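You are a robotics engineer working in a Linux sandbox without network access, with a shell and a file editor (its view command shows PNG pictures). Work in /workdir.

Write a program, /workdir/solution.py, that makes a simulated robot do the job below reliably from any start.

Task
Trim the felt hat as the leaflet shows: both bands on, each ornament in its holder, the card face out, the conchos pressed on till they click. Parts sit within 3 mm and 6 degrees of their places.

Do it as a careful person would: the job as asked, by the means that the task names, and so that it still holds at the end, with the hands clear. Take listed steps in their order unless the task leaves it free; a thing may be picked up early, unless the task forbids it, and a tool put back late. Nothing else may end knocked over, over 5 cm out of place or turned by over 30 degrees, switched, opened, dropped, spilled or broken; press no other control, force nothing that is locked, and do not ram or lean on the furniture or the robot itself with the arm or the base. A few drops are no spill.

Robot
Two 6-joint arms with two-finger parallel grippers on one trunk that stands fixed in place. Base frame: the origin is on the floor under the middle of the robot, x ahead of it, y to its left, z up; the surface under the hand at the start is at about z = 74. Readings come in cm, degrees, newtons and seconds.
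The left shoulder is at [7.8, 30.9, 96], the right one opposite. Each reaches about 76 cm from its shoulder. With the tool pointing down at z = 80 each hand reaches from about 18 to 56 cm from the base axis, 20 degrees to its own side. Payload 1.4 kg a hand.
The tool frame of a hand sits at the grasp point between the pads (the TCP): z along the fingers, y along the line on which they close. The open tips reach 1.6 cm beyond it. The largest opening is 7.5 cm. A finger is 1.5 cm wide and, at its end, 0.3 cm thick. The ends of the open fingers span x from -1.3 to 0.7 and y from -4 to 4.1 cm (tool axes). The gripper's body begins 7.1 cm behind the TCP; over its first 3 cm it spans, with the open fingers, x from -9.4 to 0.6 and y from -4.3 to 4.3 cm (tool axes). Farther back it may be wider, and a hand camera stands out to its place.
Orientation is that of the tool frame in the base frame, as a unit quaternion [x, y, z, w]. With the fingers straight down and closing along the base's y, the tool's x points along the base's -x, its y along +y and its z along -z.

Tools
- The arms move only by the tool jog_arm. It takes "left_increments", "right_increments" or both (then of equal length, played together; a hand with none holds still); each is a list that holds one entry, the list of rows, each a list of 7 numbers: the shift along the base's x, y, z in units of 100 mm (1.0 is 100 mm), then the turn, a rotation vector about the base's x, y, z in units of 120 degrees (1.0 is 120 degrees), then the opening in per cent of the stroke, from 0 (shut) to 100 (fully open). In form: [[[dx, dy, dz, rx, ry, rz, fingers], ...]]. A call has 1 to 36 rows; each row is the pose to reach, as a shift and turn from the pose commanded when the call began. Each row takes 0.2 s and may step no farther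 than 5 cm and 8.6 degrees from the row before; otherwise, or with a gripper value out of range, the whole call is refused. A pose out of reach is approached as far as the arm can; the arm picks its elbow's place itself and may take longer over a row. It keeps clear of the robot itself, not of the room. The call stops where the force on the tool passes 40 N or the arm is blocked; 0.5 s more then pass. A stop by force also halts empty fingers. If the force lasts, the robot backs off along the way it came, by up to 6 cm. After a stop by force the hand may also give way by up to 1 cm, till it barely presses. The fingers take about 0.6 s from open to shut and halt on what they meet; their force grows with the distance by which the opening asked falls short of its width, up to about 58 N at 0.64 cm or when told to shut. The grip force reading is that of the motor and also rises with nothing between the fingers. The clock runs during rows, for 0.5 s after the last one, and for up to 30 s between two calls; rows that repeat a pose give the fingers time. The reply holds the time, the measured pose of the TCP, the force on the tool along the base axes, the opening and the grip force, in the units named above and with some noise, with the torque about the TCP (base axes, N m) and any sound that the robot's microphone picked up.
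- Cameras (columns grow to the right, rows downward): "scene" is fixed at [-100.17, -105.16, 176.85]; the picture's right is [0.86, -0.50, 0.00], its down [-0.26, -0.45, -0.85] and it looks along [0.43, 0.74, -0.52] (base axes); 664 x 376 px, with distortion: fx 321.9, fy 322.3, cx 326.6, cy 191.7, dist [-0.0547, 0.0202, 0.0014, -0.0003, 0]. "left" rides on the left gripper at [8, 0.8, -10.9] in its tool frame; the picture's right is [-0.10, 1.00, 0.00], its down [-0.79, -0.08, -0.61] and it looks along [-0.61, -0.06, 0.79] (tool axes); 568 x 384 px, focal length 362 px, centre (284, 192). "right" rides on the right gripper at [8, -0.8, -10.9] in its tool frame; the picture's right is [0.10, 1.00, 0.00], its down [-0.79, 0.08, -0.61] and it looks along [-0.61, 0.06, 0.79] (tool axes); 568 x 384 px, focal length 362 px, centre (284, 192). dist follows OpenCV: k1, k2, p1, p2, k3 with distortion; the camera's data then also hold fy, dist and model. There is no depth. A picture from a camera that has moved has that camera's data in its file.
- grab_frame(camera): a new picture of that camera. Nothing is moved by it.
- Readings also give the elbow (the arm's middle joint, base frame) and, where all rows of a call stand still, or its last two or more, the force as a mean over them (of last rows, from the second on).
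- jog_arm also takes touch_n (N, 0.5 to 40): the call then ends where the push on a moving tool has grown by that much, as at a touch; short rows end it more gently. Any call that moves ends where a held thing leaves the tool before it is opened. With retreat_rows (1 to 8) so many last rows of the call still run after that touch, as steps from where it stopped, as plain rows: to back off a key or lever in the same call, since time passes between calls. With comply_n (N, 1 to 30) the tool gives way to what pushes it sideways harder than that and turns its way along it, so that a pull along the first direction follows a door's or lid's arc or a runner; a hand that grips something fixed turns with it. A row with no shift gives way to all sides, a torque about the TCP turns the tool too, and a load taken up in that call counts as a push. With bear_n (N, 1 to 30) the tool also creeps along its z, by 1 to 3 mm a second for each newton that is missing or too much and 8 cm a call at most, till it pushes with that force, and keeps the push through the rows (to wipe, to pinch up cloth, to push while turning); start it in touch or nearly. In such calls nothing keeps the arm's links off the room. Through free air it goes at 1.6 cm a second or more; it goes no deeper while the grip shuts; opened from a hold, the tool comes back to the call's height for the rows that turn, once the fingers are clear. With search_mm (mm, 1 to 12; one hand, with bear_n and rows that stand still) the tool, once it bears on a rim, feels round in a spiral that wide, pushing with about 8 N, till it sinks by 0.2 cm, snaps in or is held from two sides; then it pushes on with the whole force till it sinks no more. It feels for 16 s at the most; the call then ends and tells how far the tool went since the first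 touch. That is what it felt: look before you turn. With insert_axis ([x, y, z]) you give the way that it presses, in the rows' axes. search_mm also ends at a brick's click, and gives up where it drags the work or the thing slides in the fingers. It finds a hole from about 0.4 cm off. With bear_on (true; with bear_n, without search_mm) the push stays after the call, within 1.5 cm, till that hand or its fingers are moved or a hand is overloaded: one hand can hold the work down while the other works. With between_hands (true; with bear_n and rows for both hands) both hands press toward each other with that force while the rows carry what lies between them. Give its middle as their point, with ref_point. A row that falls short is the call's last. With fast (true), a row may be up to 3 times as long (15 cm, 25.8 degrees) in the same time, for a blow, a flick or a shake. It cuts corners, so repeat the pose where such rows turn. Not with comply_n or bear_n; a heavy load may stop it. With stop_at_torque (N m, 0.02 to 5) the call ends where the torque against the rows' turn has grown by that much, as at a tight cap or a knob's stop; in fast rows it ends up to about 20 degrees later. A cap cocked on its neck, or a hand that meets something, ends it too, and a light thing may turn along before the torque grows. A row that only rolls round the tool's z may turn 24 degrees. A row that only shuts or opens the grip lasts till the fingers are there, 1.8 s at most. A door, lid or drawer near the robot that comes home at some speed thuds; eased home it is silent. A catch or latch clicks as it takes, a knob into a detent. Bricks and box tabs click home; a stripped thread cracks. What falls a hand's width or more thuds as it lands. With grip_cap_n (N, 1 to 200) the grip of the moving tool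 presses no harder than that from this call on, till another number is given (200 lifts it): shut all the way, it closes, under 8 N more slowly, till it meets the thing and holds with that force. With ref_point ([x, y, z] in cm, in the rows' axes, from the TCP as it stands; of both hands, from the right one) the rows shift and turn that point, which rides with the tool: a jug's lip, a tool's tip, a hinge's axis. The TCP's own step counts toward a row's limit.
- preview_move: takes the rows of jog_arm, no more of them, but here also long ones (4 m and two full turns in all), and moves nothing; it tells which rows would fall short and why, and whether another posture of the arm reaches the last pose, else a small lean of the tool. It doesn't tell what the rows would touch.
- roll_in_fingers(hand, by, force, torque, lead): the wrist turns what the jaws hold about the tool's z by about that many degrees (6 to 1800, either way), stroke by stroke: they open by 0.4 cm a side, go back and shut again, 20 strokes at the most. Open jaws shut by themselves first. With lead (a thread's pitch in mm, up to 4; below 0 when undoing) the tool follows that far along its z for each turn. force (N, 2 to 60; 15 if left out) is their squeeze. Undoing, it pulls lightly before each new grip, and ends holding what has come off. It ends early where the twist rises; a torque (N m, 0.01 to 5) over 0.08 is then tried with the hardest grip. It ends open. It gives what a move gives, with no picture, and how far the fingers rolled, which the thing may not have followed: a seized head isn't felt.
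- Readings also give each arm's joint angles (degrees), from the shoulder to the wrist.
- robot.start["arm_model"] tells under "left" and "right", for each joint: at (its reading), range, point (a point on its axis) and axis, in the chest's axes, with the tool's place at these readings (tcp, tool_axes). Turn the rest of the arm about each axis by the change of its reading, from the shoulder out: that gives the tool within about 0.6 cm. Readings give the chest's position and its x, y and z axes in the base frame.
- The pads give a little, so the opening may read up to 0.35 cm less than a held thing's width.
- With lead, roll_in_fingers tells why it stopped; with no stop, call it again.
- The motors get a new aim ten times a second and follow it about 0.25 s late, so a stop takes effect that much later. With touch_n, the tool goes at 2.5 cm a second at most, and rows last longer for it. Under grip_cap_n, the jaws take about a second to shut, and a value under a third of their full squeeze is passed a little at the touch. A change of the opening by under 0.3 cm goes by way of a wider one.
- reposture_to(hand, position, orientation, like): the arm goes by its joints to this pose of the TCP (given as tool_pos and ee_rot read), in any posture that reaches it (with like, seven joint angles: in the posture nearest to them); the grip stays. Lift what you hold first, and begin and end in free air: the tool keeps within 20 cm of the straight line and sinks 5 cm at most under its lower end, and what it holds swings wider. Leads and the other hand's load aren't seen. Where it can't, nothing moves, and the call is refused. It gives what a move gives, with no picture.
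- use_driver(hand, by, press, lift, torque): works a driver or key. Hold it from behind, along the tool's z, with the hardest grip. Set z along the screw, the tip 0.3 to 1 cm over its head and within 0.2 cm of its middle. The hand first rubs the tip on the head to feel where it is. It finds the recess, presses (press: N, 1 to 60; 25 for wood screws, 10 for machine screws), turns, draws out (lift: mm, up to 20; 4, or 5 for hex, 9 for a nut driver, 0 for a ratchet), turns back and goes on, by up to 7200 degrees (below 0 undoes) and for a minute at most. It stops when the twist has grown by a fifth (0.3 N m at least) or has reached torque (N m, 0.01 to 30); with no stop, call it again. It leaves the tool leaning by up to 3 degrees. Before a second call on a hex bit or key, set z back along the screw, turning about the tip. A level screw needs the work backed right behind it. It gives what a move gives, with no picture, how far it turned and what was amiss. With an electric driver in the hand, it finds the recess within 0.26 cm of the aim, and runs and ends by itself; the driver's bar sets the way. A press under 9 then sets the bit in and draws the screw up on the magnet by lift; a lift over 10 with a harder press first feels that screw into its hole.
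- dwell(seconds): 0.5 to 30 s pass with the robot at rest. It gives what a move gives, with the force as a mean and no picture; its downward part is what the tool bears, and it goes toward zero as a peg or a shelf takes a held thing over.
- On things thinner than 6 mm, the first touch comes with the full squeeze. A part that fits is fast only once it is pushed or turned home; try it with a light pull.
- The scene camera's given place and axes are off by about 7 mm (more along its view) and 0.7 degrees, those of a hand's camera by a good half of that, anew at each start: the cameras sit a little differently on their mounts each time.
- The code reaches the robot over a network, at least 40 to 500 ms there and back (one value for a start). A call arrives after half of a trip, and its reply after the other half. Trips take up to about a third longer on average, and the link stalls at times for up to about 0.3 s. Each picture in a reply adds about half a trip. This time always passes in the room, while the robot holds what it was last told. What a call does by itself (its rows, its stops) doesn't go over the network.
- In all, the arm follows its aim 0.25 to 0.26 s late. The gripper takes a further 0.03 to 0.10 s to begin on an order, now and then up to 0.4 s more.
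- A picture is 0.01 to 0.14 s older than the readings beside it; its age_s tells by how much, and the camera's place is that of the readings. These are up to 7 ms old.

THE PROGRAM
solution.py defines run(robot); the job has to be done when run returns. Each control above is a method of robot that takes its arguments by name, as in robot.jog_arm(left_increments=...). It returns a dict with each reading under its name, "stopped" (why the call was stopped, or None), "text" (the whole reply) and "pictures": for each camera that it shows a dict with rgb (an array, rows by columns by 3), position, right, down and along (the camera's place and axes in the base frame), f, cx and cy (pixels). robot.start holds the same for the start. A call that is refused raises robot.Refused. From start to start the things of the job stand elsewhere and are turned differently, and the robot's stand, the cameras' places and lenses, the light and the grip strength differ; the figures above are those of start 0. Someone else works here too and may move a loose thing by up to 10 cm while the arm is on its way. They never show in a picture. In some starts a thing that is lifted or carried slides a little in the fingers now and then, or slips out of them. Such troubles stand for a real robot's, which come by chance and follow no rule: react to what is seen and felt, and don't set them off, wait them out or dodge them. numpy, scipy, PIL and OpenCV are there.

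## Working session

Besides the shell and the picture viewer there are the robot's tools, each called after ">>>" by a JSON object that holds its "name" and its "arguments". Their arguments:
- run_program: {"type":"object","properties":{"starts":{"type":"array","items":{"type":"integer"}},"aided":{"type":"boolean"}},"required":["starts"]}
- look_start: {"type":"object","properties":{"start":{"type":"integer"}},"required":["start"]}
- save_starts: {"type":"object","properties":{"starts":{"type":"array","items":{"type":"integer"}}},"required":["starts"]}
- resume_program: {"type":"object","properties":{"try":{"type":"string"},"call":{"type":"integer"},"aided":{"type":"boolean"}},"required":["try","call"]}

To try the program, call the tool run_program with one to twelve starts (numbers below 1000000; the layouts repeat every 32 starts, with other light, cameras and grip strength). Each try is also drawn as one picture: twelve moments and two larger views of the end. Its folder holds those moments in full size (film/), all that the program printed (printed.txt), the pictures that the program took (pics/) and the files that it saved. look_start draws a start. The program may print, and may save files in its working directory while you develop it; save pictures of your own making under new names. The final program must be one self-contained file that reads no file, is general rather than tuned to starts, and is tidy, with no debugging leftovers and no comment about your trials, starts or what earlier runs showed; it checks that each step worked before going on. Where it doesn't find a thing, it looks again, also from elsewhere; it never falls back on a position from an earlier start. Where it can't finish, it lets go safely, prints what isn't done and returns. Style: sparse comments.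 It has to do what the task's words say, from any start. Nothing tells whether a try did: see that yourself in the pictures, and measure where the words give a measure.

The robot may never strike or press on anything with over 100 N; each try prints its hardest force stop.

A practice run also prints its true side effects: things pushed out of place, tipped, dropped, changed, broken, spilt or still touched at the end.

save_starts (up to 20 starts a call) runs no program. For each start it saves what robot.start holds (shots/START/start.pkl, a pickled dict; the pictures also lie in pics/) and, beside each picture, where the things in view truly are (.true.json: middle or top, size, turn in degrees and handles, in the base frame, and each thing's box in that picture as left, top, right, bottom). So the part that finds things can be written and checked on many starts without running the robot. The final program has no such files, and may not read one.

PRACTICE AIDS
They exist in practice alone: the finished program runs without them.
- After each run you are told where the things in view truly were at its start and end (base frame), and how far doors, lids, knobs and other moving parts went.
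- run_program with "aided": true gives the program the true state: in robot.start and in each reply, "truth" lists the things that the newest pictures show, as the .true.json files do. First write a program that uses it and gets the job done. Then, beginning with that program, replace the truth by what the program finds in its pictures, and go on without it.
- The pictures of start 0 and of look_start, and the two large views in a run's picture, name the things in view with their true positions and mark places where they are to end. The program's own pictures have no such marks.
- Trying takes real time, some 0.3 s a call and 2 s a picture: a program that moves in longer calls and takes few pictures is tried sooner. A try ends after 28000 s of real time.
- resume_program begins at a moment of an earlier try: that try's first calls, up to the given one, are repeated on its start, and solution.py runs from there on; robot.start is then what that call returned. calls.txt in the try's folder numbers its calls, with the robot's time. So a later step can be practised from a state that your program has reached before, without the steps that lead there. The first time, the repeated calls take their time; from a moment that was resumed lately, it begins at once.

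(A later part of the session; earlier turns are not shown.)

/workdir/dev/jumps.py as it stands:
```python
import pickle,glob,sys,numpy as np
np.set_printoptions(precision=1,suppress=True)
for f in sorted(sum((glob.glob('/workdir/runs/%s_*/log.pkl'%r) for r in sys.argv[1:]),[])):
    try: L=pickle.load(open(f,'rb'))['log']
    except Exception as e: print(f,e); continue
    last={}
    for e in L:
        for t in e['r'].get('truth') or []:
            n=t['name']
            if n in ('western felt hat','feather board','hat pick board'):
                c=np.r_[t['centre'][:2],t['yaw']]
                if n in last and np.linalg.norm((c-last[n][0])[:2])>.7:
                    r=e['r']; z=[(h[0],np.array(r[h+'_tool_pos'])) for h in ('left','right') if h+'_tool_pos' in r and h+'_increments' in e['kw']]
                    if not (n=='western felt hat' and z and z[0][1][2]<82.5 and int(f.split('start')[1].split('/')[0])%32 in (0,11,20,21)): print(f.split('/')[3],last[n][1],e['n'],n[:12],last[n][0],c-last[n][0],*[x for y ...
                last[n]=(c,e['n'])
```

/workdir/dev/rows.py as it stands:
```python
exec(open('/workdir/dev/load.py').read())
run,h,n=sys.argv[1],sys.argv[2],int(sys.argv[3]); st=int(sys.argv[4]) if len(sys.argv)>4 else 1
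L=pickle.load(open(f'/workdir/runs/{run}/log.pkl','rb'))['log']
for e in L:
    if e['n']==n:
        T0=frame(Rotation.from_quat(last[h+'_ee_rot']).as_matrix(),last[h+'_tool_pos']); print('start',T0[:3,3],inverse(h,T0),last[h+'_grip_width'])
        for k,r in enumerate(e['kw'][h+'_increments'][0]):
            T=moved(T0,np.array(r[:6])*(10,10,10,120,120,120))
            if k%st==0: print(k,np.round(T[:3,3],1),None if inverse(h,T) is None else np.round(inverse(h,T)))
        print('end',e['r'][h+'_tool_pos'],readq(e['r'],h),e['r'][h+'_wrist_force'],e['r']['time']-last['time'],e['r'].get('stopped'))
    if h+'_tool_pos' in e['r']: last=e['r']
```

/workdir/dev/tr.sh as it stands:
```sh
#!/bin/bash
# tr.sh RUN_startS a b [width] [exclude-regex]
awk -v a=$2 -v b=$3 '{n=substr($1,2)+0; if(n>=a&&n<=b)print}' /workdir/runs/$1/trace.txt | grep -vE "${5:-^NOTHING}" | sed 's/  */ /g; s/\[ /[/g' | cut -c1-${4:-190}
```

```bash
cd /workdir; cat dev/src/60_concho.py
```

```text
    # ------------------------------------------------------------ the conchos

    def concho_rests(self, eye, ray):
        """The poses in which a concho could rest with its stone on this ray: flat, or leaning on a board's rim."""
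        def stone(z):
            return eye + ray * (TABLE + z - eye[2]) / ray[2]

        rests = [shift(*stone(1.0)[:2], TABLE)]
        for board in (self.scene[name] for name in BOARDS):
            local = carry(inv(board), stone(1.35))[:2]
            outside = np.abs(local) - (12.5, 15)
            if outside.max() < 0.6:
                rests = [shift(*stone(1.86)[:2], TABLE + 0.86)]
            if -0.3 < outside.max() < 2.2:
                away = heading(board) + np.degrees(np.arctan2(*(np.sign(local) * (outside == outside.max()))[::-1]))
                rests.append(flat(*stone(1.4), away) @ turn('y', 25) @ shift(z=-1))
        return rests

    def concho_sightings(self, picture):
        """The poses in which a picture may show a concho that is not known yet."""
        scene = self.scene
        scene.advance(picture.hand, picture.q)
        camera = scene.camera(picture.hand)
        for u, radius in picture.turquoise_spots():
            ray = carry(camera, np.r_[(u - picture.centre) / picture.focal, 1]) - camera[:3, 3]
            depth = (TABLE + 1.3 - camera[2, 3]) / min(ray[2], -0.1)
            point = camera[:3, 3] + depth * ray
            if 0.25 < radius * depth / picture.focal < 0.75 and scene.clear_line(camera[:3, 3], point + UP):
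                yield from (pose for pose in self.concho_rests(camera[:3, 3], ray)
                            if all(np.linalg.norm((scene[name] - pose)[:2, 3]) > 2.2 for name in CONCHOS if name in scene))

    def spot_conchos(self, picture):
        scene = self.scene
        for pose in self.concho_sightings(picture):
            for name in [name for name in CONCHOS if name not in scene][:1]:
                trial = scene.copy()
                trial.put(name, pose, (0.25, 0.25, 0.1, 1, 4, 0.01) if tilt_of(pose) > 5 else (0.25, 0.25, 0.03, 0.2, 0.2, 0.01))
                found = trial.track(name, picture)[0]
                trace('spot', pose[:3, 3], tilt_of(pose), found)
                if found >= KINDS[name].enough:
                    scene.adopt(trial)

    def find_concho(self, name):
        """Look over the table till all conchos are known. The one that is wanted has to be among them."""
        for hand, *view in SWEEP:
            if all(other in self.scene for other in CONCHOS):
                break
            self.spot_conchos(self.glance(self.use(hand), *view))
        if name not in self.scene:
            raise Failed('a concho is not to be found')

    def inspect_concho(self, name, again=True):
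        """Look at a concho from close by and from two sides, and settle how it rests. It may have been shifted."""
        scene, pictures, tracked, trials = self.scene, [], [], []
        point = carry(scene[name], UP)
        arm = self.use('left' if point[1] > 0 else 'right')
        scene.doubt(name, (0.5, 0.5, 0, 0, 0, 0))
        for side in np.array([1, -1]) * (35 + 15 * self.misses):
            if seen := arm.view(point, arm.bearing(point) + side * np.array([1, 0.5, 1.7, 0, 2.3, 3]), 32 - 4 * self.misses, 19, [name]):
                tracked += [(len(pictures), scene[name])] * (seen[name][0] > 20)
                pictures.append(arm.picture)
        scene.forget(name)
        if not pictures:
            return self.find_concho(name)
        sightings = [(k, pose) for k, picture in enumerate(pictures) for pose in self.concho_sightings(picture)
                     if np.linalg.norm(pose[:2, 3] - point[:2]) < 14]
        for k, pose in sightings or tracked:
            trial = scene.copy()
            trial.put(name, pose, (0.25, 0.25, 0.12, 1.5, 5, 0.01) if tilt_of(pose) > 5 else (0.25, 0.25, 0.03, 0.2, 0.2, 0.01))
            trials.append((sum(trial.track(name, picture)[0] for picture in pictures[k:] + pictures[:k]), trial))
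        found, trial = max(trials, key=lambda trial: trial[0], default=(0, None))
        trace('inspect', name, [(count, round(tilt_of(trial[name]))) for count, trial in trials], trial and trial[name][:3, 3], tc(point))
        if found < KINDS[name].enough:
            raise Failed('a concho is not where it was')
        scene.adopt(trial)
        if again and np.linalg.norm(scene[name][:2, 3] - point[:2]) > 3:
            self.inspect_concho(name, False)

    def rim_grasp(self, arm, name, place, pitch, opening):
        """The best grasp with this pitch round a concho at a place: (cost, grasp) or None."""
        grasps = [tip_grasp((0, 0, 0.2), yaw, pitch) for yaw in range(0, 360, 15)]
        options = [(abs(pitch) / 25, [place @ shift(z=z) @ grasp for z in (0, 4.2)], opening, grasp) for grasp in grasps]
        return self.rank(arm, options, [name], 0.55)

    def plan_carry(self, arm, name, start, end, steepest=20):
        """The cheapest way (cost, grasp at the start) to carry a concho between two places, or None."""
        plans = []
        for pitch in (0, 10, -10, 20, -20, 30, -30, 38):
            if abs(pitch) > steepest or (plans and abs(pitch) / 12.5 > min(plan[0] for plan in plans)):
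                break
            taking = self.rim_grasp(arm, name, start, pitch, 3.9)
            leaving = taking and self.rim_grasp(arm, name, end, pitch, 3.3)
            if leaving:
                plans.append((taking[0] + leaving[0], taking[1]))
        return min(plans, key=lambda plan: plan[0], default=None)

    def relay_places(self, name):
        """Flat free places, those that suit both arms first."""
        P = np.array([(x, y, z) for x in range(26, 56, 2) for y in range(-20, 28, 2) for z in (TABLE, TABLE + 0.86)])
        rings = np.r_[oval(1.8, 1.8, -0.1, 8)[0], oval(3, 3, 1.6, 12)[0], oval(2.6, 2.6, 0.6, 12)[0]]
        d = self.scene.distance(P[:, None] + rings, [name])
        P = P[(d[:, :8] < 0).all(1) & (d[:, 8:] > 0.5).all(1)]
        far = np.max([np.linalg.norm((P - BASE[hand])[:, :2], axis=1) for hand in HANDS], 0)
        cost = np.maximum(far, 44) - 1.5 * np.minimum(self.scene.distance(P + 8 * UP, [name], 7), 7)
        return [shift(*p) for p in P[np.argsort(cost)][:60:3]]

    def lift_concho(self, arm, name, grasp):
        off = self.take(arm, name, grasp, 2.2 * UP, 4.2, 2.3)
        self.scene.put(name, screw(off * (1, 0, 1, 0, 1, 0)) @ inv(grasp), (0.1, 0.1, 0.1, 1.5, 1.5, 0.01), arm.hand)
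        arm.withdraw(3 * UP)
        arm.look()
        self.refit(arm)

    def held_plan(self, arm, name, place):
        """The best turn in which a held concho can be brought to a place: (cost, yaw) or None."""
        options = [(0, [place @ flat(0, 0, z, yaw) @ inv(self.scene.value[name]) for z in (0, 3.2)], 3.3, yaw) for yaw in range(0, 360, 10)]
        return self.rank(arm, options, [name], 0.55)

    def plan_fetch(self, name, start, dearest):
        """A way (cost, grasp, hand) to take up a concho from this place and set it down near the hat, or None."""
        for hand in sorted(HANDS, key=lambda hand: np.linalg.norm(start[:3, 3] - BASE[hand])):
            arm = self.arms[hand]
            if (lift := self.plan_carry(arm, name, start, start, 40)) and lift[0] < 2 * dearest:
                plans = [plan for place in self.relay_places(name)[:12:3] if (plan := self.plan_carry(arm, name, start, place, 40))]
                if plans:
                    return *min(plans, key=lambda plan: plan[0]), hand

    def push_ways(self, name):
        """Straight ways over the free table, each with how far it ends from a place where a concho can be grasped."""
        start, ways = self.scene[name][:3, 3] * (1, 1, 0) + TABLE * UP, []
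        funnel = np.array([oval(r, r, 0.7, 10)[0] for r in np.linspace(0.6 if tilt_of(self.scene[name]) > 5 else 1.5, 1.5, 10)])
        for length, angle in itertools.product((3.5, 5.5, 8, 11, 14), np.radians(range(0, 360, 15))):
            way = length * np.array([np.cos(angle), np.sin(angle), 0])
            if self.scene.distance(np.linspace(start + 2 * unit(way), start + way, 10)[:, None] + funnel, [name]).min() > 0.3:
                ways.append(way)
        ends = (start + way for way in ways)
        near = (end for end in ends if end[0] > 20.5 and min(np.linalg.norm((end - base)[:2]) for base in BASE.values()) < 61)
        good = list(itertools.islice((end for end in near if self.plan_fetch(name, shift(*end), 4)), 8))
        return [(min(np.linalg.norm(start + way - end) for end in good), way) for way in ways if good]

    def push_concho(self, name):
        """Push a concho that no hand can grasp along the table, with the flat of the shut fingers. They may rise as they go."""
        scene, plans = self.scene, []

        def stroke(way, side, pitch, leans, count):
            """Tool poses from just behind the concho to the way's end, with the concho's place as their origin."""
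            for part in np.linspace(0, 1, count):
                lean = np.interp(part, (0, 1), leans)
                R = turn('z', np.degrees(np.arctan2(way[1], way[0]))) @ turn('y', lean) @ aim((0, 0, 0), side, pitch)
                behind = 1.45 + 0.5 * np.tan(np.radians(max(lean, 0))) + 0.7 * (1 - part)
                yield shift(*part * way - behind * unit(way) + 0.25 * UP) @ R @ shift(-0.05, 0, -1.42)

        def there(T, height=0):
            return shift(*scene[name][:2, 3], TABLE + height) @ T

        ways = [(left, way) for left, way in self.push_ways(name) if left < 5]
        for hand, arm in self.arms.items():
            options = []
            for (left, way), side, pitch, lean in itertools.product(ways, (90, -90), (0, 10, -10, 18, -18, 28, -28),
                                                                    (-25, -12, 0, 15, 26, 35, 42, 48, 54, 59)):
                if slack(arm.joints_for(there(next(stroke(way, side, pitch, (lean, lean), 1))))) > 2:
                    for leans in ((lean, lean), (lean, 0.75 * lean), (lean, 0.45 * lean)):
                        poses = list(stroke(way, side, pitch, leans, 3))
                        cost = left + np.linalg.norm(way) / 8 + abs(lean) / 40 + abs(pitch) / 15
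                        options.append((cost, [there(poses[0], 2), *map(there, poses)], 0, (way, side, pitch, leans)))
            if plan := self.rank(arm, options, [name], 0.6):
                plans.append((*plan, hand))
        if not plans:
            raise Hopeless('a concho is out of reach')
        _, plan, hand = min(plans, key=lambda plan: plan[0])
        trace('plan drag', name, hand, [_], plan[0], plan[3][0], plan[1:])
        arm, poses = self.use(hand), list(stroke(*plan, 8))
        arm.travel(there(poses[0], 2), 0)
        for height in (2, 1.2, 0):
            arm.settle(there(poses[0], height), TIPS, 0.15, 3)
            seen = arm.look()
            trace('over', name, seen, scene[name][:3, 3], carry(arm.tool, 1.42 * UP), tc(scene[name][:3, 3]))
            if seen[name][1] > 15 and not seen[name][0] and height == 2:
                raise Moved(name)
        path = [arm.joints_for(there(T)) for T in poses]
        arm.follow(list(itertools.takewhile(lambda q: slack(q) > 0, path)), 0.2)
        scene.put(name, shift(*scene[name][:2, 3] + plan[0][:2], TABLE))
        arm.withdraw(3 * UP - 0.5 * unit(plan[0]))
        self.inspect_concho(name)

    def take_concho(self, name, stud):
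        """Take up a concho: with the right hand if that can carry it straight to its stud."""
        scene = self.scene
        if name not in scene:
            self.find_concho(name)
        self.inspect_concho(name)
        for _ in range(5):
            direct = tilt_of(scene[name]) < 5 and self.plan_carry(self.arms['right'], name, scene[name], stud)
            plan = (*direct, 'right') if direct and direct[0] < 4 else self.plan_fetch(name, scene[name], 8)
            if plan:
                trace('fetch', name, plan[0], plan[2], tilt_of(plan[1] @ DOWN))
                return self.lift_concho(self.use(plan[2]), name, plan[1])
            self.push_concho(name)
        raise Failed('a concho is out of reach')

    def relay(self, arm, name, stud):
        """Set the held concho down where the right hand can take it to its stud."""
        scene, plans = self.scene, []
        for place in self.relay_places(name):
            first = self.held_plan(arm, name, place)
            second = first and self.plan_carry(self.arms['right'], name, place, stud)
            if second:
                plans.append((first[0] + second[0], place, first[1]))
            if len(plans) > 3 or (plans and plans[-1][0] < 1):
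                break
        if not plans:
            raise Failed('there is no place to set a concho down')
        _, place, yaw = min(plans, key=lambda plan: plan[0])
        trace('relay', name, _, arm.hand, place[:3, 3])
        arm.travel(place @ flat(0, 0, 2.5, yaw) @ inv(scene.value[name]))
        arm.look()
        self.refit(arm)
        arm.slide(place @ flat(0, 0, -0.1, yaw) @ inv(scene.value[name]), pace=0.3, free=False)
        arm.set_fingers(3.4)
        scene.put(name, shift(*scene[name][:2, 3], place[2, 3]), (0.3, 0.3, 0.03, 0.2, 0.2, 0.01))
        arm.withdraw(4 * UP)
        if not arm.look()[name][0]:
            self.inspect_concho(name)

    def press_concho(self, arm, name, stud):
        scene = self.scene
        plan = self.held_plan(arm, name, scene['hat'] @ stud)
        if not plan:
            raise Failed('the stud is out of reach')

        def goal(z, aside=(0, 0)):
            return scene['hat'] @ stud @ flat(*aside, z, plan[1]) @ inv(scene.value[name]), scene.value[name][:3, 3]

        def astray(aside):
            x, y, z = (inv(scene['hat'] @ stud) @ scene[name])[:3, 3]
            return z > 0.3 and np.hypot(x - aside[0], y - aside[1]) > 0.16

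        arm.travel(goal(3.2)[0])
        self.recheck(arm)
        self.refit(arm)
        arm.settle(*goal(1.8), 0.15, 3)
        self.recheck(arm)
        self.refit(arm)
        arm.heard = ''
        for aside in [(0, 0)] * 4 + [(0.15, 0), (-0.15, 0), (0, 0.15), (0, -0.15)]:
            arm.settle(*goal(1, aside), 0.1, 3)
            self.recheck(arm)
            self.refit(arm)
            arm.settle(*goal(0.8, aside), 0.06, 4)
            for z in np.arange(0.15, -3, -0.5):
                arm.nudge(*goal(z, aside), free=False)
                trace('press', z, carry(inv(scene['hat'] @ stud), scene[name][:3, 3]), arm.reply[arm.hand + '_wrist_force'], arm.heard, tc(scene[name][:3, 3], 'hat'))
                if arm.heard or astray(aside) or arm.reply[arm.hand + '_wrist_force'][2] > 20:
                    break
            if 'snap' in arm.heard or 'click' in arm.heard:
                break
            arm.nudge(*goal(1, aside), free=False)
        else:
            raise Failed('a concho does not click on')
        arm.nudge(*goal(0), free=False)
        arm.set_fingers(3.3)
        scene.put(name, stud @ turn('z', plan[1]), (0.05, 0.05, 0.05, 0.5, 0.5, 0.01), 'hat')
        arm.withdraw(4 * UP)
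        arm.look()
        trace('check', name, arm.seen, tc(scene[name][:3, 3], 'hat'))

    def fit_concho(self, name):
        """A concho that is held steeply, or that would not click, is first set down and taken anew."""
        scene, right = self.scene, self.arms['right']
        stud, stale = shift(*STUDS[CONCHOS.index(name)], 0.6), self.holder(name)
        if not stale:
            self.take_concho(name, scene['hat'] @ stud)
        if stale or not right.load or tilt_of(inv(scene.value[name]) @ DOWN) > 24 or not self.held_plan(right, name, scene['hat'] @ stud):
            self.relay(self.use(self.holder(name).hand), name, scene['hat'] @ stud)
            plan = self.plan_carry(self.use('right'), name, scene[name], scene['hat'] @ stud)
            if not plan:
                raise Failed('a concho is out of reach')
            self.lift_concho(right, name, plan[1])
        self.press_concho(right, name, stud)
```

```bash
cd /workdir; dev/tr.sh 043_start315 540 600 220; ls runs/043_start315; cat runs/043_start315/printed.txt | tail -5
```

```text
[566 591s] plan drag concho 3 left (7.89) [1.75 3.03 0. ] -25 (-90 10 (-25 -18.75))
[568 631s] CALL ["left joints allow a turn about the tool's z of: [110.0, -120.0]", 'stops so far: 1', 'stopped in row 30 (left hand): the arm was blocked; the commanded pose is now the measured one']
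[569 632s] FAILED concho 3 the left arm stopped on its way: stopped in row 30 (left hand): the arm was blocked; the commanded pose is now the measured one
[576 649s] inspect concho 3 () None ([53.8 10. 75.3] 0)
[576 649s] FAILED concho 3 a concho is not where it was
calls.txt
film
film.png
log.pkl
pics
printed.txt
solution.py
trace.txt
1086 1875 FAILED concho 3 a concho is not to be found
1116 1954 FAILED concho 3 a concho is not to be found
1146 2034 FAILED concho 3 a concho is not to be found
1176 2114 FAILED concho 3 a concho is not to be found
not done [('concho 3', 'a concho is not to be found'), ('flower', 'the feather board is not to be found'), ('red', 'the feather board is not where it was'), ('teal', 'the feather board is not where it was'), ('pheasant', 'the feather board is not where it was')] 2118
```

```bash
cd /workdir; cat dev/src/35_scene.py
```

```text
MOUNT = {'left': shift(8.0, 0.79, -10.87) @ turn('z', 95.58) @ turn('x', -37.74),
         'right': shift(8.02, -0.78, -10.96) @ turn('z', 84.44) @ turn('x', -37.77)}
PLAY = np.array([0.15, 0.18, 0.15, 0.25, 0.35, 0.25])
FINGER_TIP = np.array([(0.8, 0.16, 1.2), (0.8, -0.1, 1.2), (-0.4, -0.15, 1), (-3.5, 0, -2.5), (0.8, 0.62, -1.5)])
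FINGER_ROOT = np.array([(0.8, 0.62, -1.5), (0.8, 0, -1.5), (-3.5, 0, -2.5), (-8, 0.3, -7), (0.8, 2.6, -6.3)])
LYING = (1.0, 1.0, 0.02, 0.05, 0.05, 5)


class Scene:
    """What is known of the arms and the things. A pose is kept in the frame of the hand or thing that bears it."""

    def __init__(self):
        self.value, self.slot, self.cov = {}, {}, np.zeros((0, 0))
        self.bearer, self.joints = {}, {}
        for hand in HANDS:
            self.assume((hand, 'offset'), np.zeros(6), (0.7, 0.7, 1, 1.8, 1.8, 2.4))
            self.assume((hand, 'play'), np.zeros(6), PLAY)
            self.assume((hand, 'stand'), np.eye(4), (9, 9, 9, 0.1, 0.1, 0.1), BASE[hand])
            self.assume((hand, 'mount'), MOUNT[hand], (0.22, 0.25, 0.45, 0.25, 0.25, 0.25))

    def copy(self):
        other = Scene.__new__(Scene)
        other.__dict__ = {key: value.copy() for key, value in self.__dict__.items()}
        return other

    def adopt(self, other):
        self.__dict__ = other.__dict__

    def assume(self, key, value, spread, pivot=(0, 0, 0)):
        if key not in self.slot:
            self.slot[key] = slice(len(self.cov), len(self.cov) + 6)
            self.cov = np.pad(self.cov, (0, 6))
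        self.value[key] = value
        self.cov[self.slot[key]] = self.cov[:, self.slot[key]] = 0
        self.doubt(key, spread, pivot)

    def doubt(self, key, spread, pivot=(0, 0, 0)):
        root = np.eye(6)
        root[:3, 3:] = np.radians(np.cross(pivot, np.eye(3))).T
        self.cov[self.slot[key], self.slot[key]] += (root * np.square(spread)) @ root.T

    def put(self, name, pose, spread=LYING, bearer=None, pivot=(0, 0, 0)):
        self.assume(name, pose, spread, pivot)
        self.bearer[name] = bearer

    def hand_over(self, name, bearer, spread):
        """Give a thing to another bearer without losing what is known of its place."""
        keys = self.chain(name) + self.chain(bearer)
        pose = inv(self[bearer]) @ self[name]
        A = self.sensitivity(keys, lambda: inv(self[name]) @ self[bearer])
        slot = self.slot[name]
        self.cov[slot] = A @ self.cov
        self.cov[:, slot] = self.cov @ A.T
        self.value[name], self.bearer[name] = pose, bearer
        self.doubt(name, spread)

    def forget(self, name):
        self.bearer.pop(name, None)

    def __contains__(self, name):
        return name in self.bearer

    def __getitem__(self, name):
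        if name in HANDS:
            return self.links(name, self.joints[name])[-1]
        return self[self.bearer[name]] @ self.value[name] if name else np.eye(4)

    def chain(self, name):
        if name in HANDS:
            return [(name, 'stand'), (name, 'offset'), (name, 'play')]
        return [name] + self.chain(self.bearer[name]) if name in self else []

    def error(self, hand):
        return self.value[hand, 'offset'] + self.value[hand, 'play']

    def links(self, hand, q):
        """Where the arm's links truly are at these joint readings."""
        return self.value[hand, 'stand'] @ links(hand, q + self.error(hand))

    def camera(self, hand):
        return self[hand] @ self.value[hand, 'mount']

    def advance(self, hand, q):
        """The part of the joints' error that depends on posture fades as the arm moves."""
        keep = np.exp(-np.abs(q - self.joints.get(hand, q)).max() / 25 - 0.03)
        play = self.slot[hand, 'play']
        self.joints[hand] = q
        self.value[hand, 'play'] = keep * self.value[hand, 'play']
        self.cov[play] *= keep
        self.cov[:, play] *= keep
        self.doubt((hand, 'play'), PLAY * np.sqrt(1 - keep ** 2))

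    def trust_start(self, hand):
        """In the posture in which an arm starts, its fingertips are where they are read; only their direction is off."""
        A = self.sensitivity(self.chain(hand), lambda: inv(self[hand]))[:3]
        self.cov -= self.cov @ A.T @ np.linalg.solve(A @ self.cov @ A.T + 0.2 ** 2 * np.eye(3), A @ self.cov)

    def step(self, key, d):
        value = self.value[key]
        self.value[key] = value @ screw(d) if value.ndim == 2 else value + d

    def distance(self, P, skip=(), within=4, held=False):
        """Signed distance to the room and the things, with or without those in the hands; true only up to within."""
        d = np.minimum(P[..., 2] - TABLE, robot_solid(P))
        for name, bearer in self.bearer.items():
            if (held or bearer not in HANDS) and name not in skip:
                kind, Q = KINDS[name], carry(inv(self[name]), P)
                near = ((Q - kind.middle) ** 2).sum(-1) < (kind.extent + within) ** 2
                if near.any():
                    d[near] = np.minimum(d[near], kind.solid(Q[near]))
        return d

    def clear_line(self, eye, target, skip=(), margin=0.1):
        return self.distance(target + unit(eye - target) * np.geomspace(0.6, 14, 24)[:, None], skip).min() > margin

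    def eye(self, name, hand):
        return self.value[hand, 'mount'] if name == 'fingers' else inv(self[name]) @ self.camera(hand)

    def sensitivity(self, keys, view):
        """How the state moves a thing, in its own frame, relative to the pose that view() gives in that frame."""
        before, A = view(), np.zeros((6, len(self.cov)))
        for key in set(keys):
            value = self.value[key]
            for k in range(6):
                self.step(key, np.eye(6)[k] * 1e-4)
                T = before @ inv(view())
                A[:, self.slot[key].start + k] = 1e4 * np.r_[T[:3, 3], np.degrees([T[2, 1], T[0, 2], T[1, 0]])]
                self.value[key] = value
        return A

    def seen_motion(self, name, hand):
        return self.sensitivity(self.chain(name) + self.chain(hand) + [(hand, 'mount')], lambda: self.eye(name, hand))

    def free_pixels(self, picture):
        if picture.free is None:
            mask = np.ones(picture.size[::-1], np.uint8)
            mask[300:] = mask[:2] = mask[:, :2] = mask[:, -2:] = 0
            for side, part in itertools.product((1, -1), (FINGER_TIP, FINGER_ROOT)):
                Q = carry(inv(self.value[picture.hand, 'mount']), (part + (0, picture.opening / 2, 0)) * (1, side, 1))
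                cv2.fillConvexPoly(mask, cv2.convexHull(picture.project(Q).astype(np.int32)), 0)
            picture.free = cv2.erode(mask, np.ones((7, 7), np.uint8)) > 0
        return picture.free

    def in_view(self, name, picture, eye):
        if name == 'fingers':
            return finger_edges(picture.opening)
        edges = KINDS[name].edges
        ray = unit(eye[:3, 3] - edges[:, :3])
        seen = picture.look_up(self.free_pixels(picture), picture.project(carry(inv(eye), edges[:, :3])))
        seen &= faces(edges, ray) & (np.abs((ray * edges[:, 3:6]).sum(1)) < 0.985)
        edges, ray = edges[seen], ray[seen]
        P = edges[:, :3] + edges[:, 18:19] * unit(np.cross(edges[:, 3:6], ray))
        P = P[:, None] + ray[:, None] * np.geomspace(0.35, 16, 22)[:, None]
        others = self.distance(carry(self.camera(picture.hand) @ inv(eye), P), [name], 0, True)
        return edges[np.minimum(others, KINDS[name].solid(P)).min(1, initial=1) > -0.08]

    def track(self, name, picture):
        """Fit a thing to a picture. Returns how many of its edge points were found, and how many should show."""
        hand = picture.hand
        self.advance(hand, picture.q)
        start = self.eye(name, hand)
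        edges = self.in_view(name, picture, start)
        if len(edges) < 8:
            return 0, 0
        A = self.seen_motion(name, hand)
        S = A @ self.cov @ A.T + 1e-8 * np.eye(6)
        u, normal, J = sight(edges, start, picture)
        blur = np.sqrt(np.einsum('mij,jk,mik->m', J, S, J).mean())
        move, reach = np.zeros(6), (6, 4, 3) if name == 'hat' else (3, 2, 2)
        if blur > 2:
            draws = np.random.default_rng(0).standard_normal((1200, 6))
            root, best, some = np.linalg.cholesky(S), np.zeros(6), slice(0, None, len(edges) // 90 + 1)
            for scale, smooth in ((1.2, 3), (0.4, 2), (0.15, 1.2)):
                z = np.r_[[best], best + draws * scale]
                score = picture.response(edges[some], u[some] + np.einsum('mij,kj->kmi', J[some], z @ root.T), normal[some], smooth).sum(1)
                best = z[(score - 0.1 * (z * z).sum(1)).argmax()]
            move, reach = root @ best, (6, 4, *reach[-3 + (name == 'hat'):])
            edges = self.in_view(name, picture, inv(screw(move)) @ start)
            if len(edges) < 8:
                return 0, 0
        prior, trust, slop = np.linalg.inv(S), edges[:, 19] / (1 + edges[:, 19].sum() / 60), edges[:, 19] ** -0.5
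        for pixels in reach:
            u, normal, J = sight(edges, inv(screw(move)) @ start, picture)
            miss, strength = picture.find_edges(edges, u, normal, pixels, 0.65 * (name == 'hat'))
            J = (J * normal[..., None]).sum(1)
            d = np.zeros(6)
            for _ in range(3):
                weight = trust * (strength > 0.08) / (1 + ((miss - J @ d) / np.maximum(pixels / 4, 0.7 * slop)) ** 2)
                information = J.T @ (J * weight[:, None])
                d = np.linalg.solve(information + prior, J.T @ (weight * miss) - prior @ move)
            move = gap(screw(move) @ screw(d), np.eye(4))
        found = int(((strength > 0.08) & (np.abs(miss - J @ d) < 0.9 * slop)).sum())
        if found >= max(12 if blur > 2 else 6, 0.45 * len(edges)) and move @ prior @ move < 30:
            self.absorb(name, hand, inv(screw(move)) @ start, information)
            return found, len(edges)
        return 0, len(edges)

    def absorb(self, name, hand, eye, information):
        for _ in range(2):
            A = self.seen_motion(name, hand)
            gain = self.cov @ A.T
            S = A @ gain + 1e-8 * np.eye(6)
            d = gain @ np.linalg.solve(S, gap(self.eye(name, hand) @ inv(eye), np.eye(4)))
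            for key, slot in self.slot.items():
                self.step(key, d[slot])
        self.cov = self.cov - gain @ np.linalg.solve(np.eye(6) + information @ S, information) @ gain.T
        self.cov = (self.cov + self.cov.T) / 2

    def watch(self, picture):
        """Fit every thing that a picture shows and no hand holds. If one does not fit, another is tried first."""
        self.advance(picture.hand, picture.q)
        worth = {name: self.in_view(name, picture, self.eye(name, picture.hand))[:, 19].sum()
                 for name, bearer in self.bearer.items() if bearer not in HANDS}
        names, trials = sorted(filter(worth.get, worth), key=lambda name: -worth[name]), []
        for k in range(max(1, min(3, len(names)))):
            trial = self.copy()
            counts = {name: trial.track(name, picture) for name in names[k:k + 1] + names[:k] + names[k + 1:]}
            counts.update({name: trial.track(name, picture) for name, (found, expected) in counts.items() if expected and not found})
            trials.append((sum(found for found, _ in counts.values()), counts, trial))
            if all(found or expected < 12 for found, expected in counts.values()):
                break
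        _, counts, trial = max(trials, key=lambda trial: trial[0])
        self.adopt(trial)
        for board in BOARDS:
            if board in counts and not counts[board][0] and counts[board][1] > 20:
                counts.update(self.regain(board, picture))
        return {name: counts.get(name, (0, 0)) for name in self.bearer}

    def regain(self, board, picture):
        """Fit a board that may have been nudged, and what stands on it."""
        trial = self.copy()
        trial.doubt(board, (0.8, 0.8, 0, 0, 0, 3))
        found, expected = trial.track(board, picture)
        if found < 0.75 * max(expected, 20):
            return {}
        trace('regain', board, gap(trial[board], self[board]), found, expected)
        self.adopt(trial)
        return {board: (found, expected), **{name: self.track(name, picture) for name, bearer in self.bearer.items() if bearer == board}}

    def stud_marks(self, picture):
        """For each turn of the hat by whole degrees: how clearly a picture shows spots at all three studs."""
        self.advance(picture.hand, picture.q)
        eye, P = self.eye('hat', picture.hand), np.stack([*np.meshgrid(*[np.arange(-160, 161) / 10] * 2), np.full((321, 321), 0.55)], 2)
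        u = picture.project(carry(inv(eye), P))
        plan = picture.look_up(picture.rgb, u).astype(np.uint8)
        odd = np.linalg.norm(np.log((plan + 20.0) / (cv2.medianBlur(plan, 23) + 20.0)), axis=2)
        odd[~picture.look_up(self.free_pixels(picture), u)] = 0
        spots = cv2.dilate(cv2.GaussianBlur(odd, (0, 0), 3.5) - 1.5 * cv2.GaussianBlur(odd, (0, 0), 9), np.ones((7, 7)))
        studs = np.array([carry(turn('z', yaw), np.c_[STUDS, [0.55] * 3]) for yaw in range(360)])
        x, y = np.moveaxis(np.rint(10 * studs[..., :2] + 160).astype(int), 2, 0)
        hidden = hat_solid(studs[:, :, None] + unit(eye[:3, 3] - studs)[:, :, None] * np.arange(2, 16)[:, None]).min(2) < 0
        return cv2.blur(np.where(hidden, 0, spots[y, x]).min(1)[:, None], (1, 3)).ravel()

    def guesses(self, name, picture, centre, radius, yaws):
        """The poses on a grid that fit a picture best."""
        self.advance(picture.hand, picture.q)
        camera, free = self.camera(picture.hand), self.free_pixels(picture)
        edges = KINDS[name].edges
        edges = edges[np.random.default_rng(0).permutation(len(edges))[:90]]
        steps = np.arange(-radius, radius + 0.1, 0.9)
        places = np.array([(x, y, 0) for x in steps for y in steps]) + centre
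        scores = []
        for yaw in yaws:
            R = turn('z', yaw)
            P = carry(R, edges[:, :3]) + places[:, None]
            T, ray = carry(R, edges[:, 3:6]), unit(camera[:3, 3] - P)
            Q = carry(inv(camera), P + edges[:, 18:19] * unit(np.cross(T, ray)))
            u = picture.project(Q)
            tangent = unit(picture.project(Q + 0.01 * T @ camera[:3, :3]) - u)
            seen = picture.look_up(free, u) & faces(edges, ray @ R[:3, :3])
            scores.append((picture.response(edges, u, tangent[..., ::-1] * (-1, 1), 3) * seen).sum(1))
        scores, best = np.array(scores), []
        for _ in range(4):
            k, m = np.unravel_index(scores.argmax(), scores.shape)
            best.append((scores[k, m], flat(*places[m], yaws[k])))
            scores[np.ix_(np.abs(wrap(np.array(yaws) - yaws[k])) < 20, np.linalg.norm(places - places[m], axis=1) < 3)] = -9
        return best

    def locate(self, name, pictures, centre, radius, yaws, spread=LYING):
        """Search the pictures for a thing that lies at the height of centre: first for its place, then for its turn."""
        def fit(pose, k, count=None):
            trial = self.copy()
            trial.put(name, pose, spread)
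            found, expected = np.sum([trial.track(name, picture) for picture in (pictures[k:] + pictures[:k])[:count]], 0)
            return 1.5 * found - 0.5 * expected, trial

        guesses = sorted(((score, pose, k) for k, picture in enumerate(pictures)
                          for score, pose in self.guesses(name, picture, centre, radius, yaws)), key=lambda guess: -guess[0])
        fits = [fit(pose, k) for _, pose, k in guesses[:8]]
        _, pose, k = guesses[np.argmax([max(merit, KINDS[name].enough) for merit, _ in fits])]
        turned = sorted((flat(*pose[:3, 3], yaw) for yaw in yaws), key=lambda T: -fit(T, k, 1)[0])
        merit, trial = max(fits + [fit(T, k) for T in turned[:3]], key=lambda fit: fit[0])
        if merit > KINDS[name].enough:
            self.adopt(trial)
        return merit > KINDS[name].enough
```

```bash
cd /workdir; dev/tr.sh 043_start315 0 570 200 | grep -v -E "press|look|refit|take " | head -70; python3 dev/jumps.py 043_start315 | head -20; python3 dev/rows.py 043_start315 left 568 | head -50
```

```text
[9 20s] found feather board [34.72 13.89 74. ] -88.28 | ((36.70 15.20 75.90) -82.00 0 (74.00 77.80))
[9 20s] found leather band [31.85 13.52 74.72] -87.26 | ((33.10 14.30 76.20) -82.00 0 (74.80 77.60))
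[22 69s] found pick board [36.67 -51.27 74. ] -83.22 | ((37.10 -50.80 75.50) -83.00 0 (74.00 77.00))
[22 69s] found bead band [32.12 -51.76 76.11] 96.88 | ((32.60 -51.30 76.00) -83.00 0 (75.60 76.40))
[26 97s] found hat [42.11 -19.42 74. ] -90.29 | ((42.50 -19.00 79.60) -90.00 0 (74.00 85.20))
[26 97s] leaflet ([72.71 -19.41 74. ] -78.68)
[26 97s] DONE survey
[28 118s] studs 0.04 43 pick bo 13/13 hat 0/84
[28 118s] FAILED hat the hat is not where it was | ((44.00 -14.80 79.60) -91.00 0 (74.00 85.20))
[33 129s] found hat [43.65 -15.21 74. ] -90.86 | ((44.00 -14.80 79.60) -91.00 0 (74.00 85.20))
[35 135s] studs 0.22 0 hat 57/83
[35 135s] DONE hat | ((44.00 -14.80 79.60) -91.00 0 (74.00 85.20))
[38 137s] plan leather band right [9.63 0.98 2.93] -82.52 7.80 (2.96 0.00) | ((33.10 14.30 76.20) -82.00 0 (74.80 77.60))
[48 153s] grip leather band 0.28 [0.1 -0.08 0.05 -0.14 0.32 0.06] | ((34.10 14.60 76.30) -88.00 0 (74.80 77.80))
[60 172s] release leather band 5.20 [0.19 -0.03 4.72 -0.63 -0.57 0.13] | ((43.20 -15.00 80.90) -90.00 2 (79.20 82.60))
[67 185s] check feather 44/48 leather 104/141 hat 42/43
[70 187s] check feather 20/20 leather 148/165 hat 106/116
[70 187s] band leather band [-0.07 0.02 -0.04 -0.1 0.03 -2.12] | ((43.40 -14.60 75.90) -93.00 0 (74.50 77.30))
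[73 189s] check feather 26/26 leather 165/206 hat 83/94
[73 189s] DONE leather band | ((43.40 -14.60 75.90) -93.00 0 (74.50 77.30))
[73 189s] plan bead band right [-9.44 -2.76 0.88] 110.64 5.00 (0.76) | ((32.60 -51.30 76.00) -83.00 0 (75.60 76.40))
[84 204s] grip bead band 0.73 [0. 0.02 -0.02 0.33 -0.24 0.28] | ((33.30 -51.10 76.10) -87.00 0 (75.60 76.50))
[89 216s] FAILED bead band the hat is not where it was | ((43.80 -14.90 86.70) -88.00 7 (84.70 88.70))
[92 222s] regain feather board [-0.12 0.94 0. 0. -0. 3.54] 58 69 | ((36.60 17.50 75.90) -79.00 0 (74.00 77.80))
[94 227s] found hat [46.88 -9.92 74. ] -84.59 | ((47.10 -9.50 79.60) -84.00 0 (74.00 85.20))
[96 236s] check feather 23/49 leather 151/183 hat 73/89
[108 251s] release bead band 7.20 [0.16 0.3 3.69 1.71 -1.02 179.97] | ((47.20 -9.70 79.80) -83.00 8 (77.60 82.00))
[115 263s] check feather 36/54 leather 110/137 hat 26/28
[117 266s] check feather 18/23 leather 141/153 hat 89/108
[117 266s] band bead band [0.06 -0.07 -0.11 0.23 1.28 176.49] | ((46.60 -9.60 77.70) -89.00 0 (77.30 78.10))
[119 268s] check feather 18/32 leather 165/186 hat 86/99
[119 268s] DONE bead band | ((46.60 -9.60 77.70) -89.00 0 (77.30 78.10))
[119 268s] DONE hat | ((46.70 -9.40 79.60) -85.00 0 (74.00 85.20))
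[121 273s] sight card pick bo 42/47 card 37/40 hat 70/76 [30.94 8.19 0.1 0.7 -0.12 3.21] | [31.33 -1.14 3.3 ] 3.00 2 74.80
[121 273s] plan card 3.37 -0.00 5.00 5.20 0 0 0.00 | [31.33 -1.14 3.3 ] 3.00 2 74.80
[131 287s] grip card 0.05 [-0.03 0.08 0.07 -0.05 -0.63 -0.55] | [31.34 -1.04 3.4 ] 4.00 2 74.90
[132 287s] draw card 0.40 [0.02 -0.03 0.45 -0.12 0.17 0.05] 87.22 ((37.10 -50.80 75.50) -83.00 0 (74.00 77.00)) | [31.44 -1.04 3.9 ] 4.00 1 75.40
[133 288s] draw card 1.40 [-0. -0.13 1.27 0.11 0.27 -0.11] 86.26 ((37.10 -50.80 75.50) -83.00 0 (74.00 77.00)) | [31.44 -1.04 4.6 ] 4.00 1 76.10
[134 289s] draw card 2.40 [0.03 0.01 2.49 -0.06 0.26 0.05] 85.29 ((37.10 -50.80 75.50) -83.00 0 (74.00 77.00)) | [31.34 -1.04 5.8 ] 4.00 1 77.30
[135 290s] draw card 3.40 [0.1 -0.14 3.54 0.05 -0.29 -0.14] 84.84 ((37.10 -50.80 75.50) -83.00 0 (74.00 77.00)) | [31.34 -0.94 6.9 ] 4.00 2 78.30
[136 291s] draw card 4.40 [0.15 0.05 4.38 -0.12 -0.32 0.19] 84.05 ((37.10 -50.80 75.50) -83.00 0 (74.00 77.00)) | [31.34 -0.94 7.7 ] 4.00 2 79.20
[137 291s] drawn card True 22 26 26 | [31.34 -1.04 7.8 ] 4.00 2 79.20
[148 306s] dip card [[0.63 0.06 -0.65]
 [4.34 0.07 0.15]] | [0.28 -9.39 4.4 ] 0.00 14 75.60
[150 307s] slid card [[-0.04 0.01 -0.36]
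 [3.7 0.02 0.3 ]] | [-0.17 -9.45 4.8 ] 1.00 12 76.00
[152 308s] slid card [[-0.07 0.06 -0.27]
 [3.68 0.07 0.37]] | [-0.17 -9.45 4.8 ] 1.00 12 76.00
[153 309s] sink card [[0.23 -0.03 -0.81]
 [3.99 -0.03 -0.24]] | [0.13 -9.37 4.1 ] 1.00 10 75.30
[154 310s] sink card [[0.25 0.1 -0.94]
 [4.03 0.07 -0.56]] | [0.34 -9.28 3.9 ] 1.00 7 75.20
[157 312s] release card [0.13 -0.03 0.2 -0.66 -1.68 0.01] | [0.48 -9.31 3.4 ] 0.00 4 74.80
[163 322s] sight card feather 36/43 leather 133/180 card 48/56 hat 90/108 [0. -0.03 0.15 -1.51 0.22 0.17] | [0.58 -9.31 3.3 ] 0.00 0 74.80
[163 322s] DONE card | [0.58 -9.31 3.3 ] 0.00 0 74.80
[167 331s] spot [34.35 10.02 74.86] 0.00 21
[169 334s] spot [63.01 14.47 74. ] 0.00 21
[179 364s] spot [52.76 9.23 74.86] 0.00 30
[183 374s] inspect concho 1 ((51 0) (53 0)) [34.18 11.25 74.87] ([34.3 9.5 75.3] 0)
[183 374s] fetch concho 1 0.80 right 10.00
[196 397s] grip concho 1 2.24 [-0.01 -0.31 0.11 0.62 0.14 0.19]
[217 423s] check concho 1 leather 17/35 hat 54/59 concho 29/38 ([12.85 -4.54 1.1 ] 0)
[217 423s] DONE concho 1
[222 442s] inspect concho 2 ((25 0)) [63.61 14.15 74. ] ([63.3 15.3 74.5] 0)
[235 444s] fetch concho 2 3.04 left 38.00
[249 460s] grip concho 2 2.18 [0.06 -0.03 0. -0.1 0.56 0.04]
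[255 461s] relay concho 2 0.00 left [26. -8. 74.]
[280 508s] grip concho 2 2.25 [-0.18 -0.05 0.13 0.5 -0.39 -0.23]
[343 569s] check concho 2 leather 0/16 hat 38/39 concho 31/40 ([13.84 -0.11 1.1 ] 0)
[343 569s] DONE concho 2
start [51.13 12.41 85.48] [-23.69  65.87  31.26  81.41  -2.76 -40.03] 0.1
0 [52.  11.8 86.5] [-24.  64.  32.  79.  -1. -37.]
1 [52.9 11.1 87.5] [-25.  63.  32.  76.   1. -34.]
2 [53.7 10.7 87.6] [-26.  63.  33.  73.   4. -31.]
3 [54.5 10.2 87.8] [-26.  63.  33.  71.   6. -28.]
4 [55.2  9.8 88.1] [-27.  62.  34.  68.   8. -25.]
5 [56.   9.3 88.3] [-27.  62.  34.  66.  10. -22.]
6 [56.7  8.8 88.7] [-28.  62.  34.  63.  12. -20.]
7 [57.5  8.3 89. ] [-29.  62.  34.  60.  15. -17.]
8 [58.2  7.7 89.5] [-29.  61.  35.  58.  17. -14.]
9 [58.9  7.2 89.9] [-30.  61.  35.  55.  19. -11.]
10 [59.5  6.6 90.4] [-30.  61.  35.  53.  21.  -8.]
11 [60.1  6.  90.9] [-31.  61.  35.  50.  24.  -6.]
12 [60.7  5.5 91.5] [-31.  61.  36.  48.  26.  -3.]
13 [61.3  4.9 92.1] [-32.  61.  36.  45.  28.   0.]
14 [61.8  4.3 92.8] [-32.  60.  36.  43.  30.   3.]
15 [62.4  3.7 93.5] [-33.  60.  36.  40.  33.   6.]
16 [62.4  4.  92.1] [-33.  62.  36.  41.  32.   5.]
17 [61.   3.9 88.7] [-33.  65.  35.  44.  31.   3.]
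18 [59.8  4.2 86.7] [-33.  66.  35.  47.  30.   2.]
19 [58.5  4.5 84.9] [-34.  68.  35.  50.  29.   1.]
20 [57.2  4.9 83.2] [-34.  69.  35.  53.  28.  -0.]
21 [55.9  5.3 81.6] [-34.  71.  34.  56.  28.  -1.]
22 [54.5  5.8 80.1] [-35.  73.  34.  59.  27.  -3.]
23 [53.1  6.4 78.7] [-35.  74.  34.  62.  26.  -4.]
24 [51.6  6.9 77.5] [-35.  76.  34.  65.  25.  -5.]
25 [51.6  6.9 77.5] [-35.  76.  34.  65.  25.  -5.]
26 [51.6  6.9 77.5] [-35.  76.  34.  65.  25.  -5.]
27 [51.6  6.9 77.5] [-35.  76.  34.  65.  25.  -5.]
28 [51.6  6.9 77.5] [-35.  76.  34.  65.  25.  -5.]
29 [51.6  6.9 77.5] [-35.  76.  34.  65.  25.  -5.]
end [59.07, 2.92, 84.57] [-33.73  72.59  25.36  53.51  24.26  -1.57] [6.3, -3.9, 1.9] 7.100000000000023 stopped in row 30 (left hand): the arm was blocked; the commanded pose is now the measured one
```

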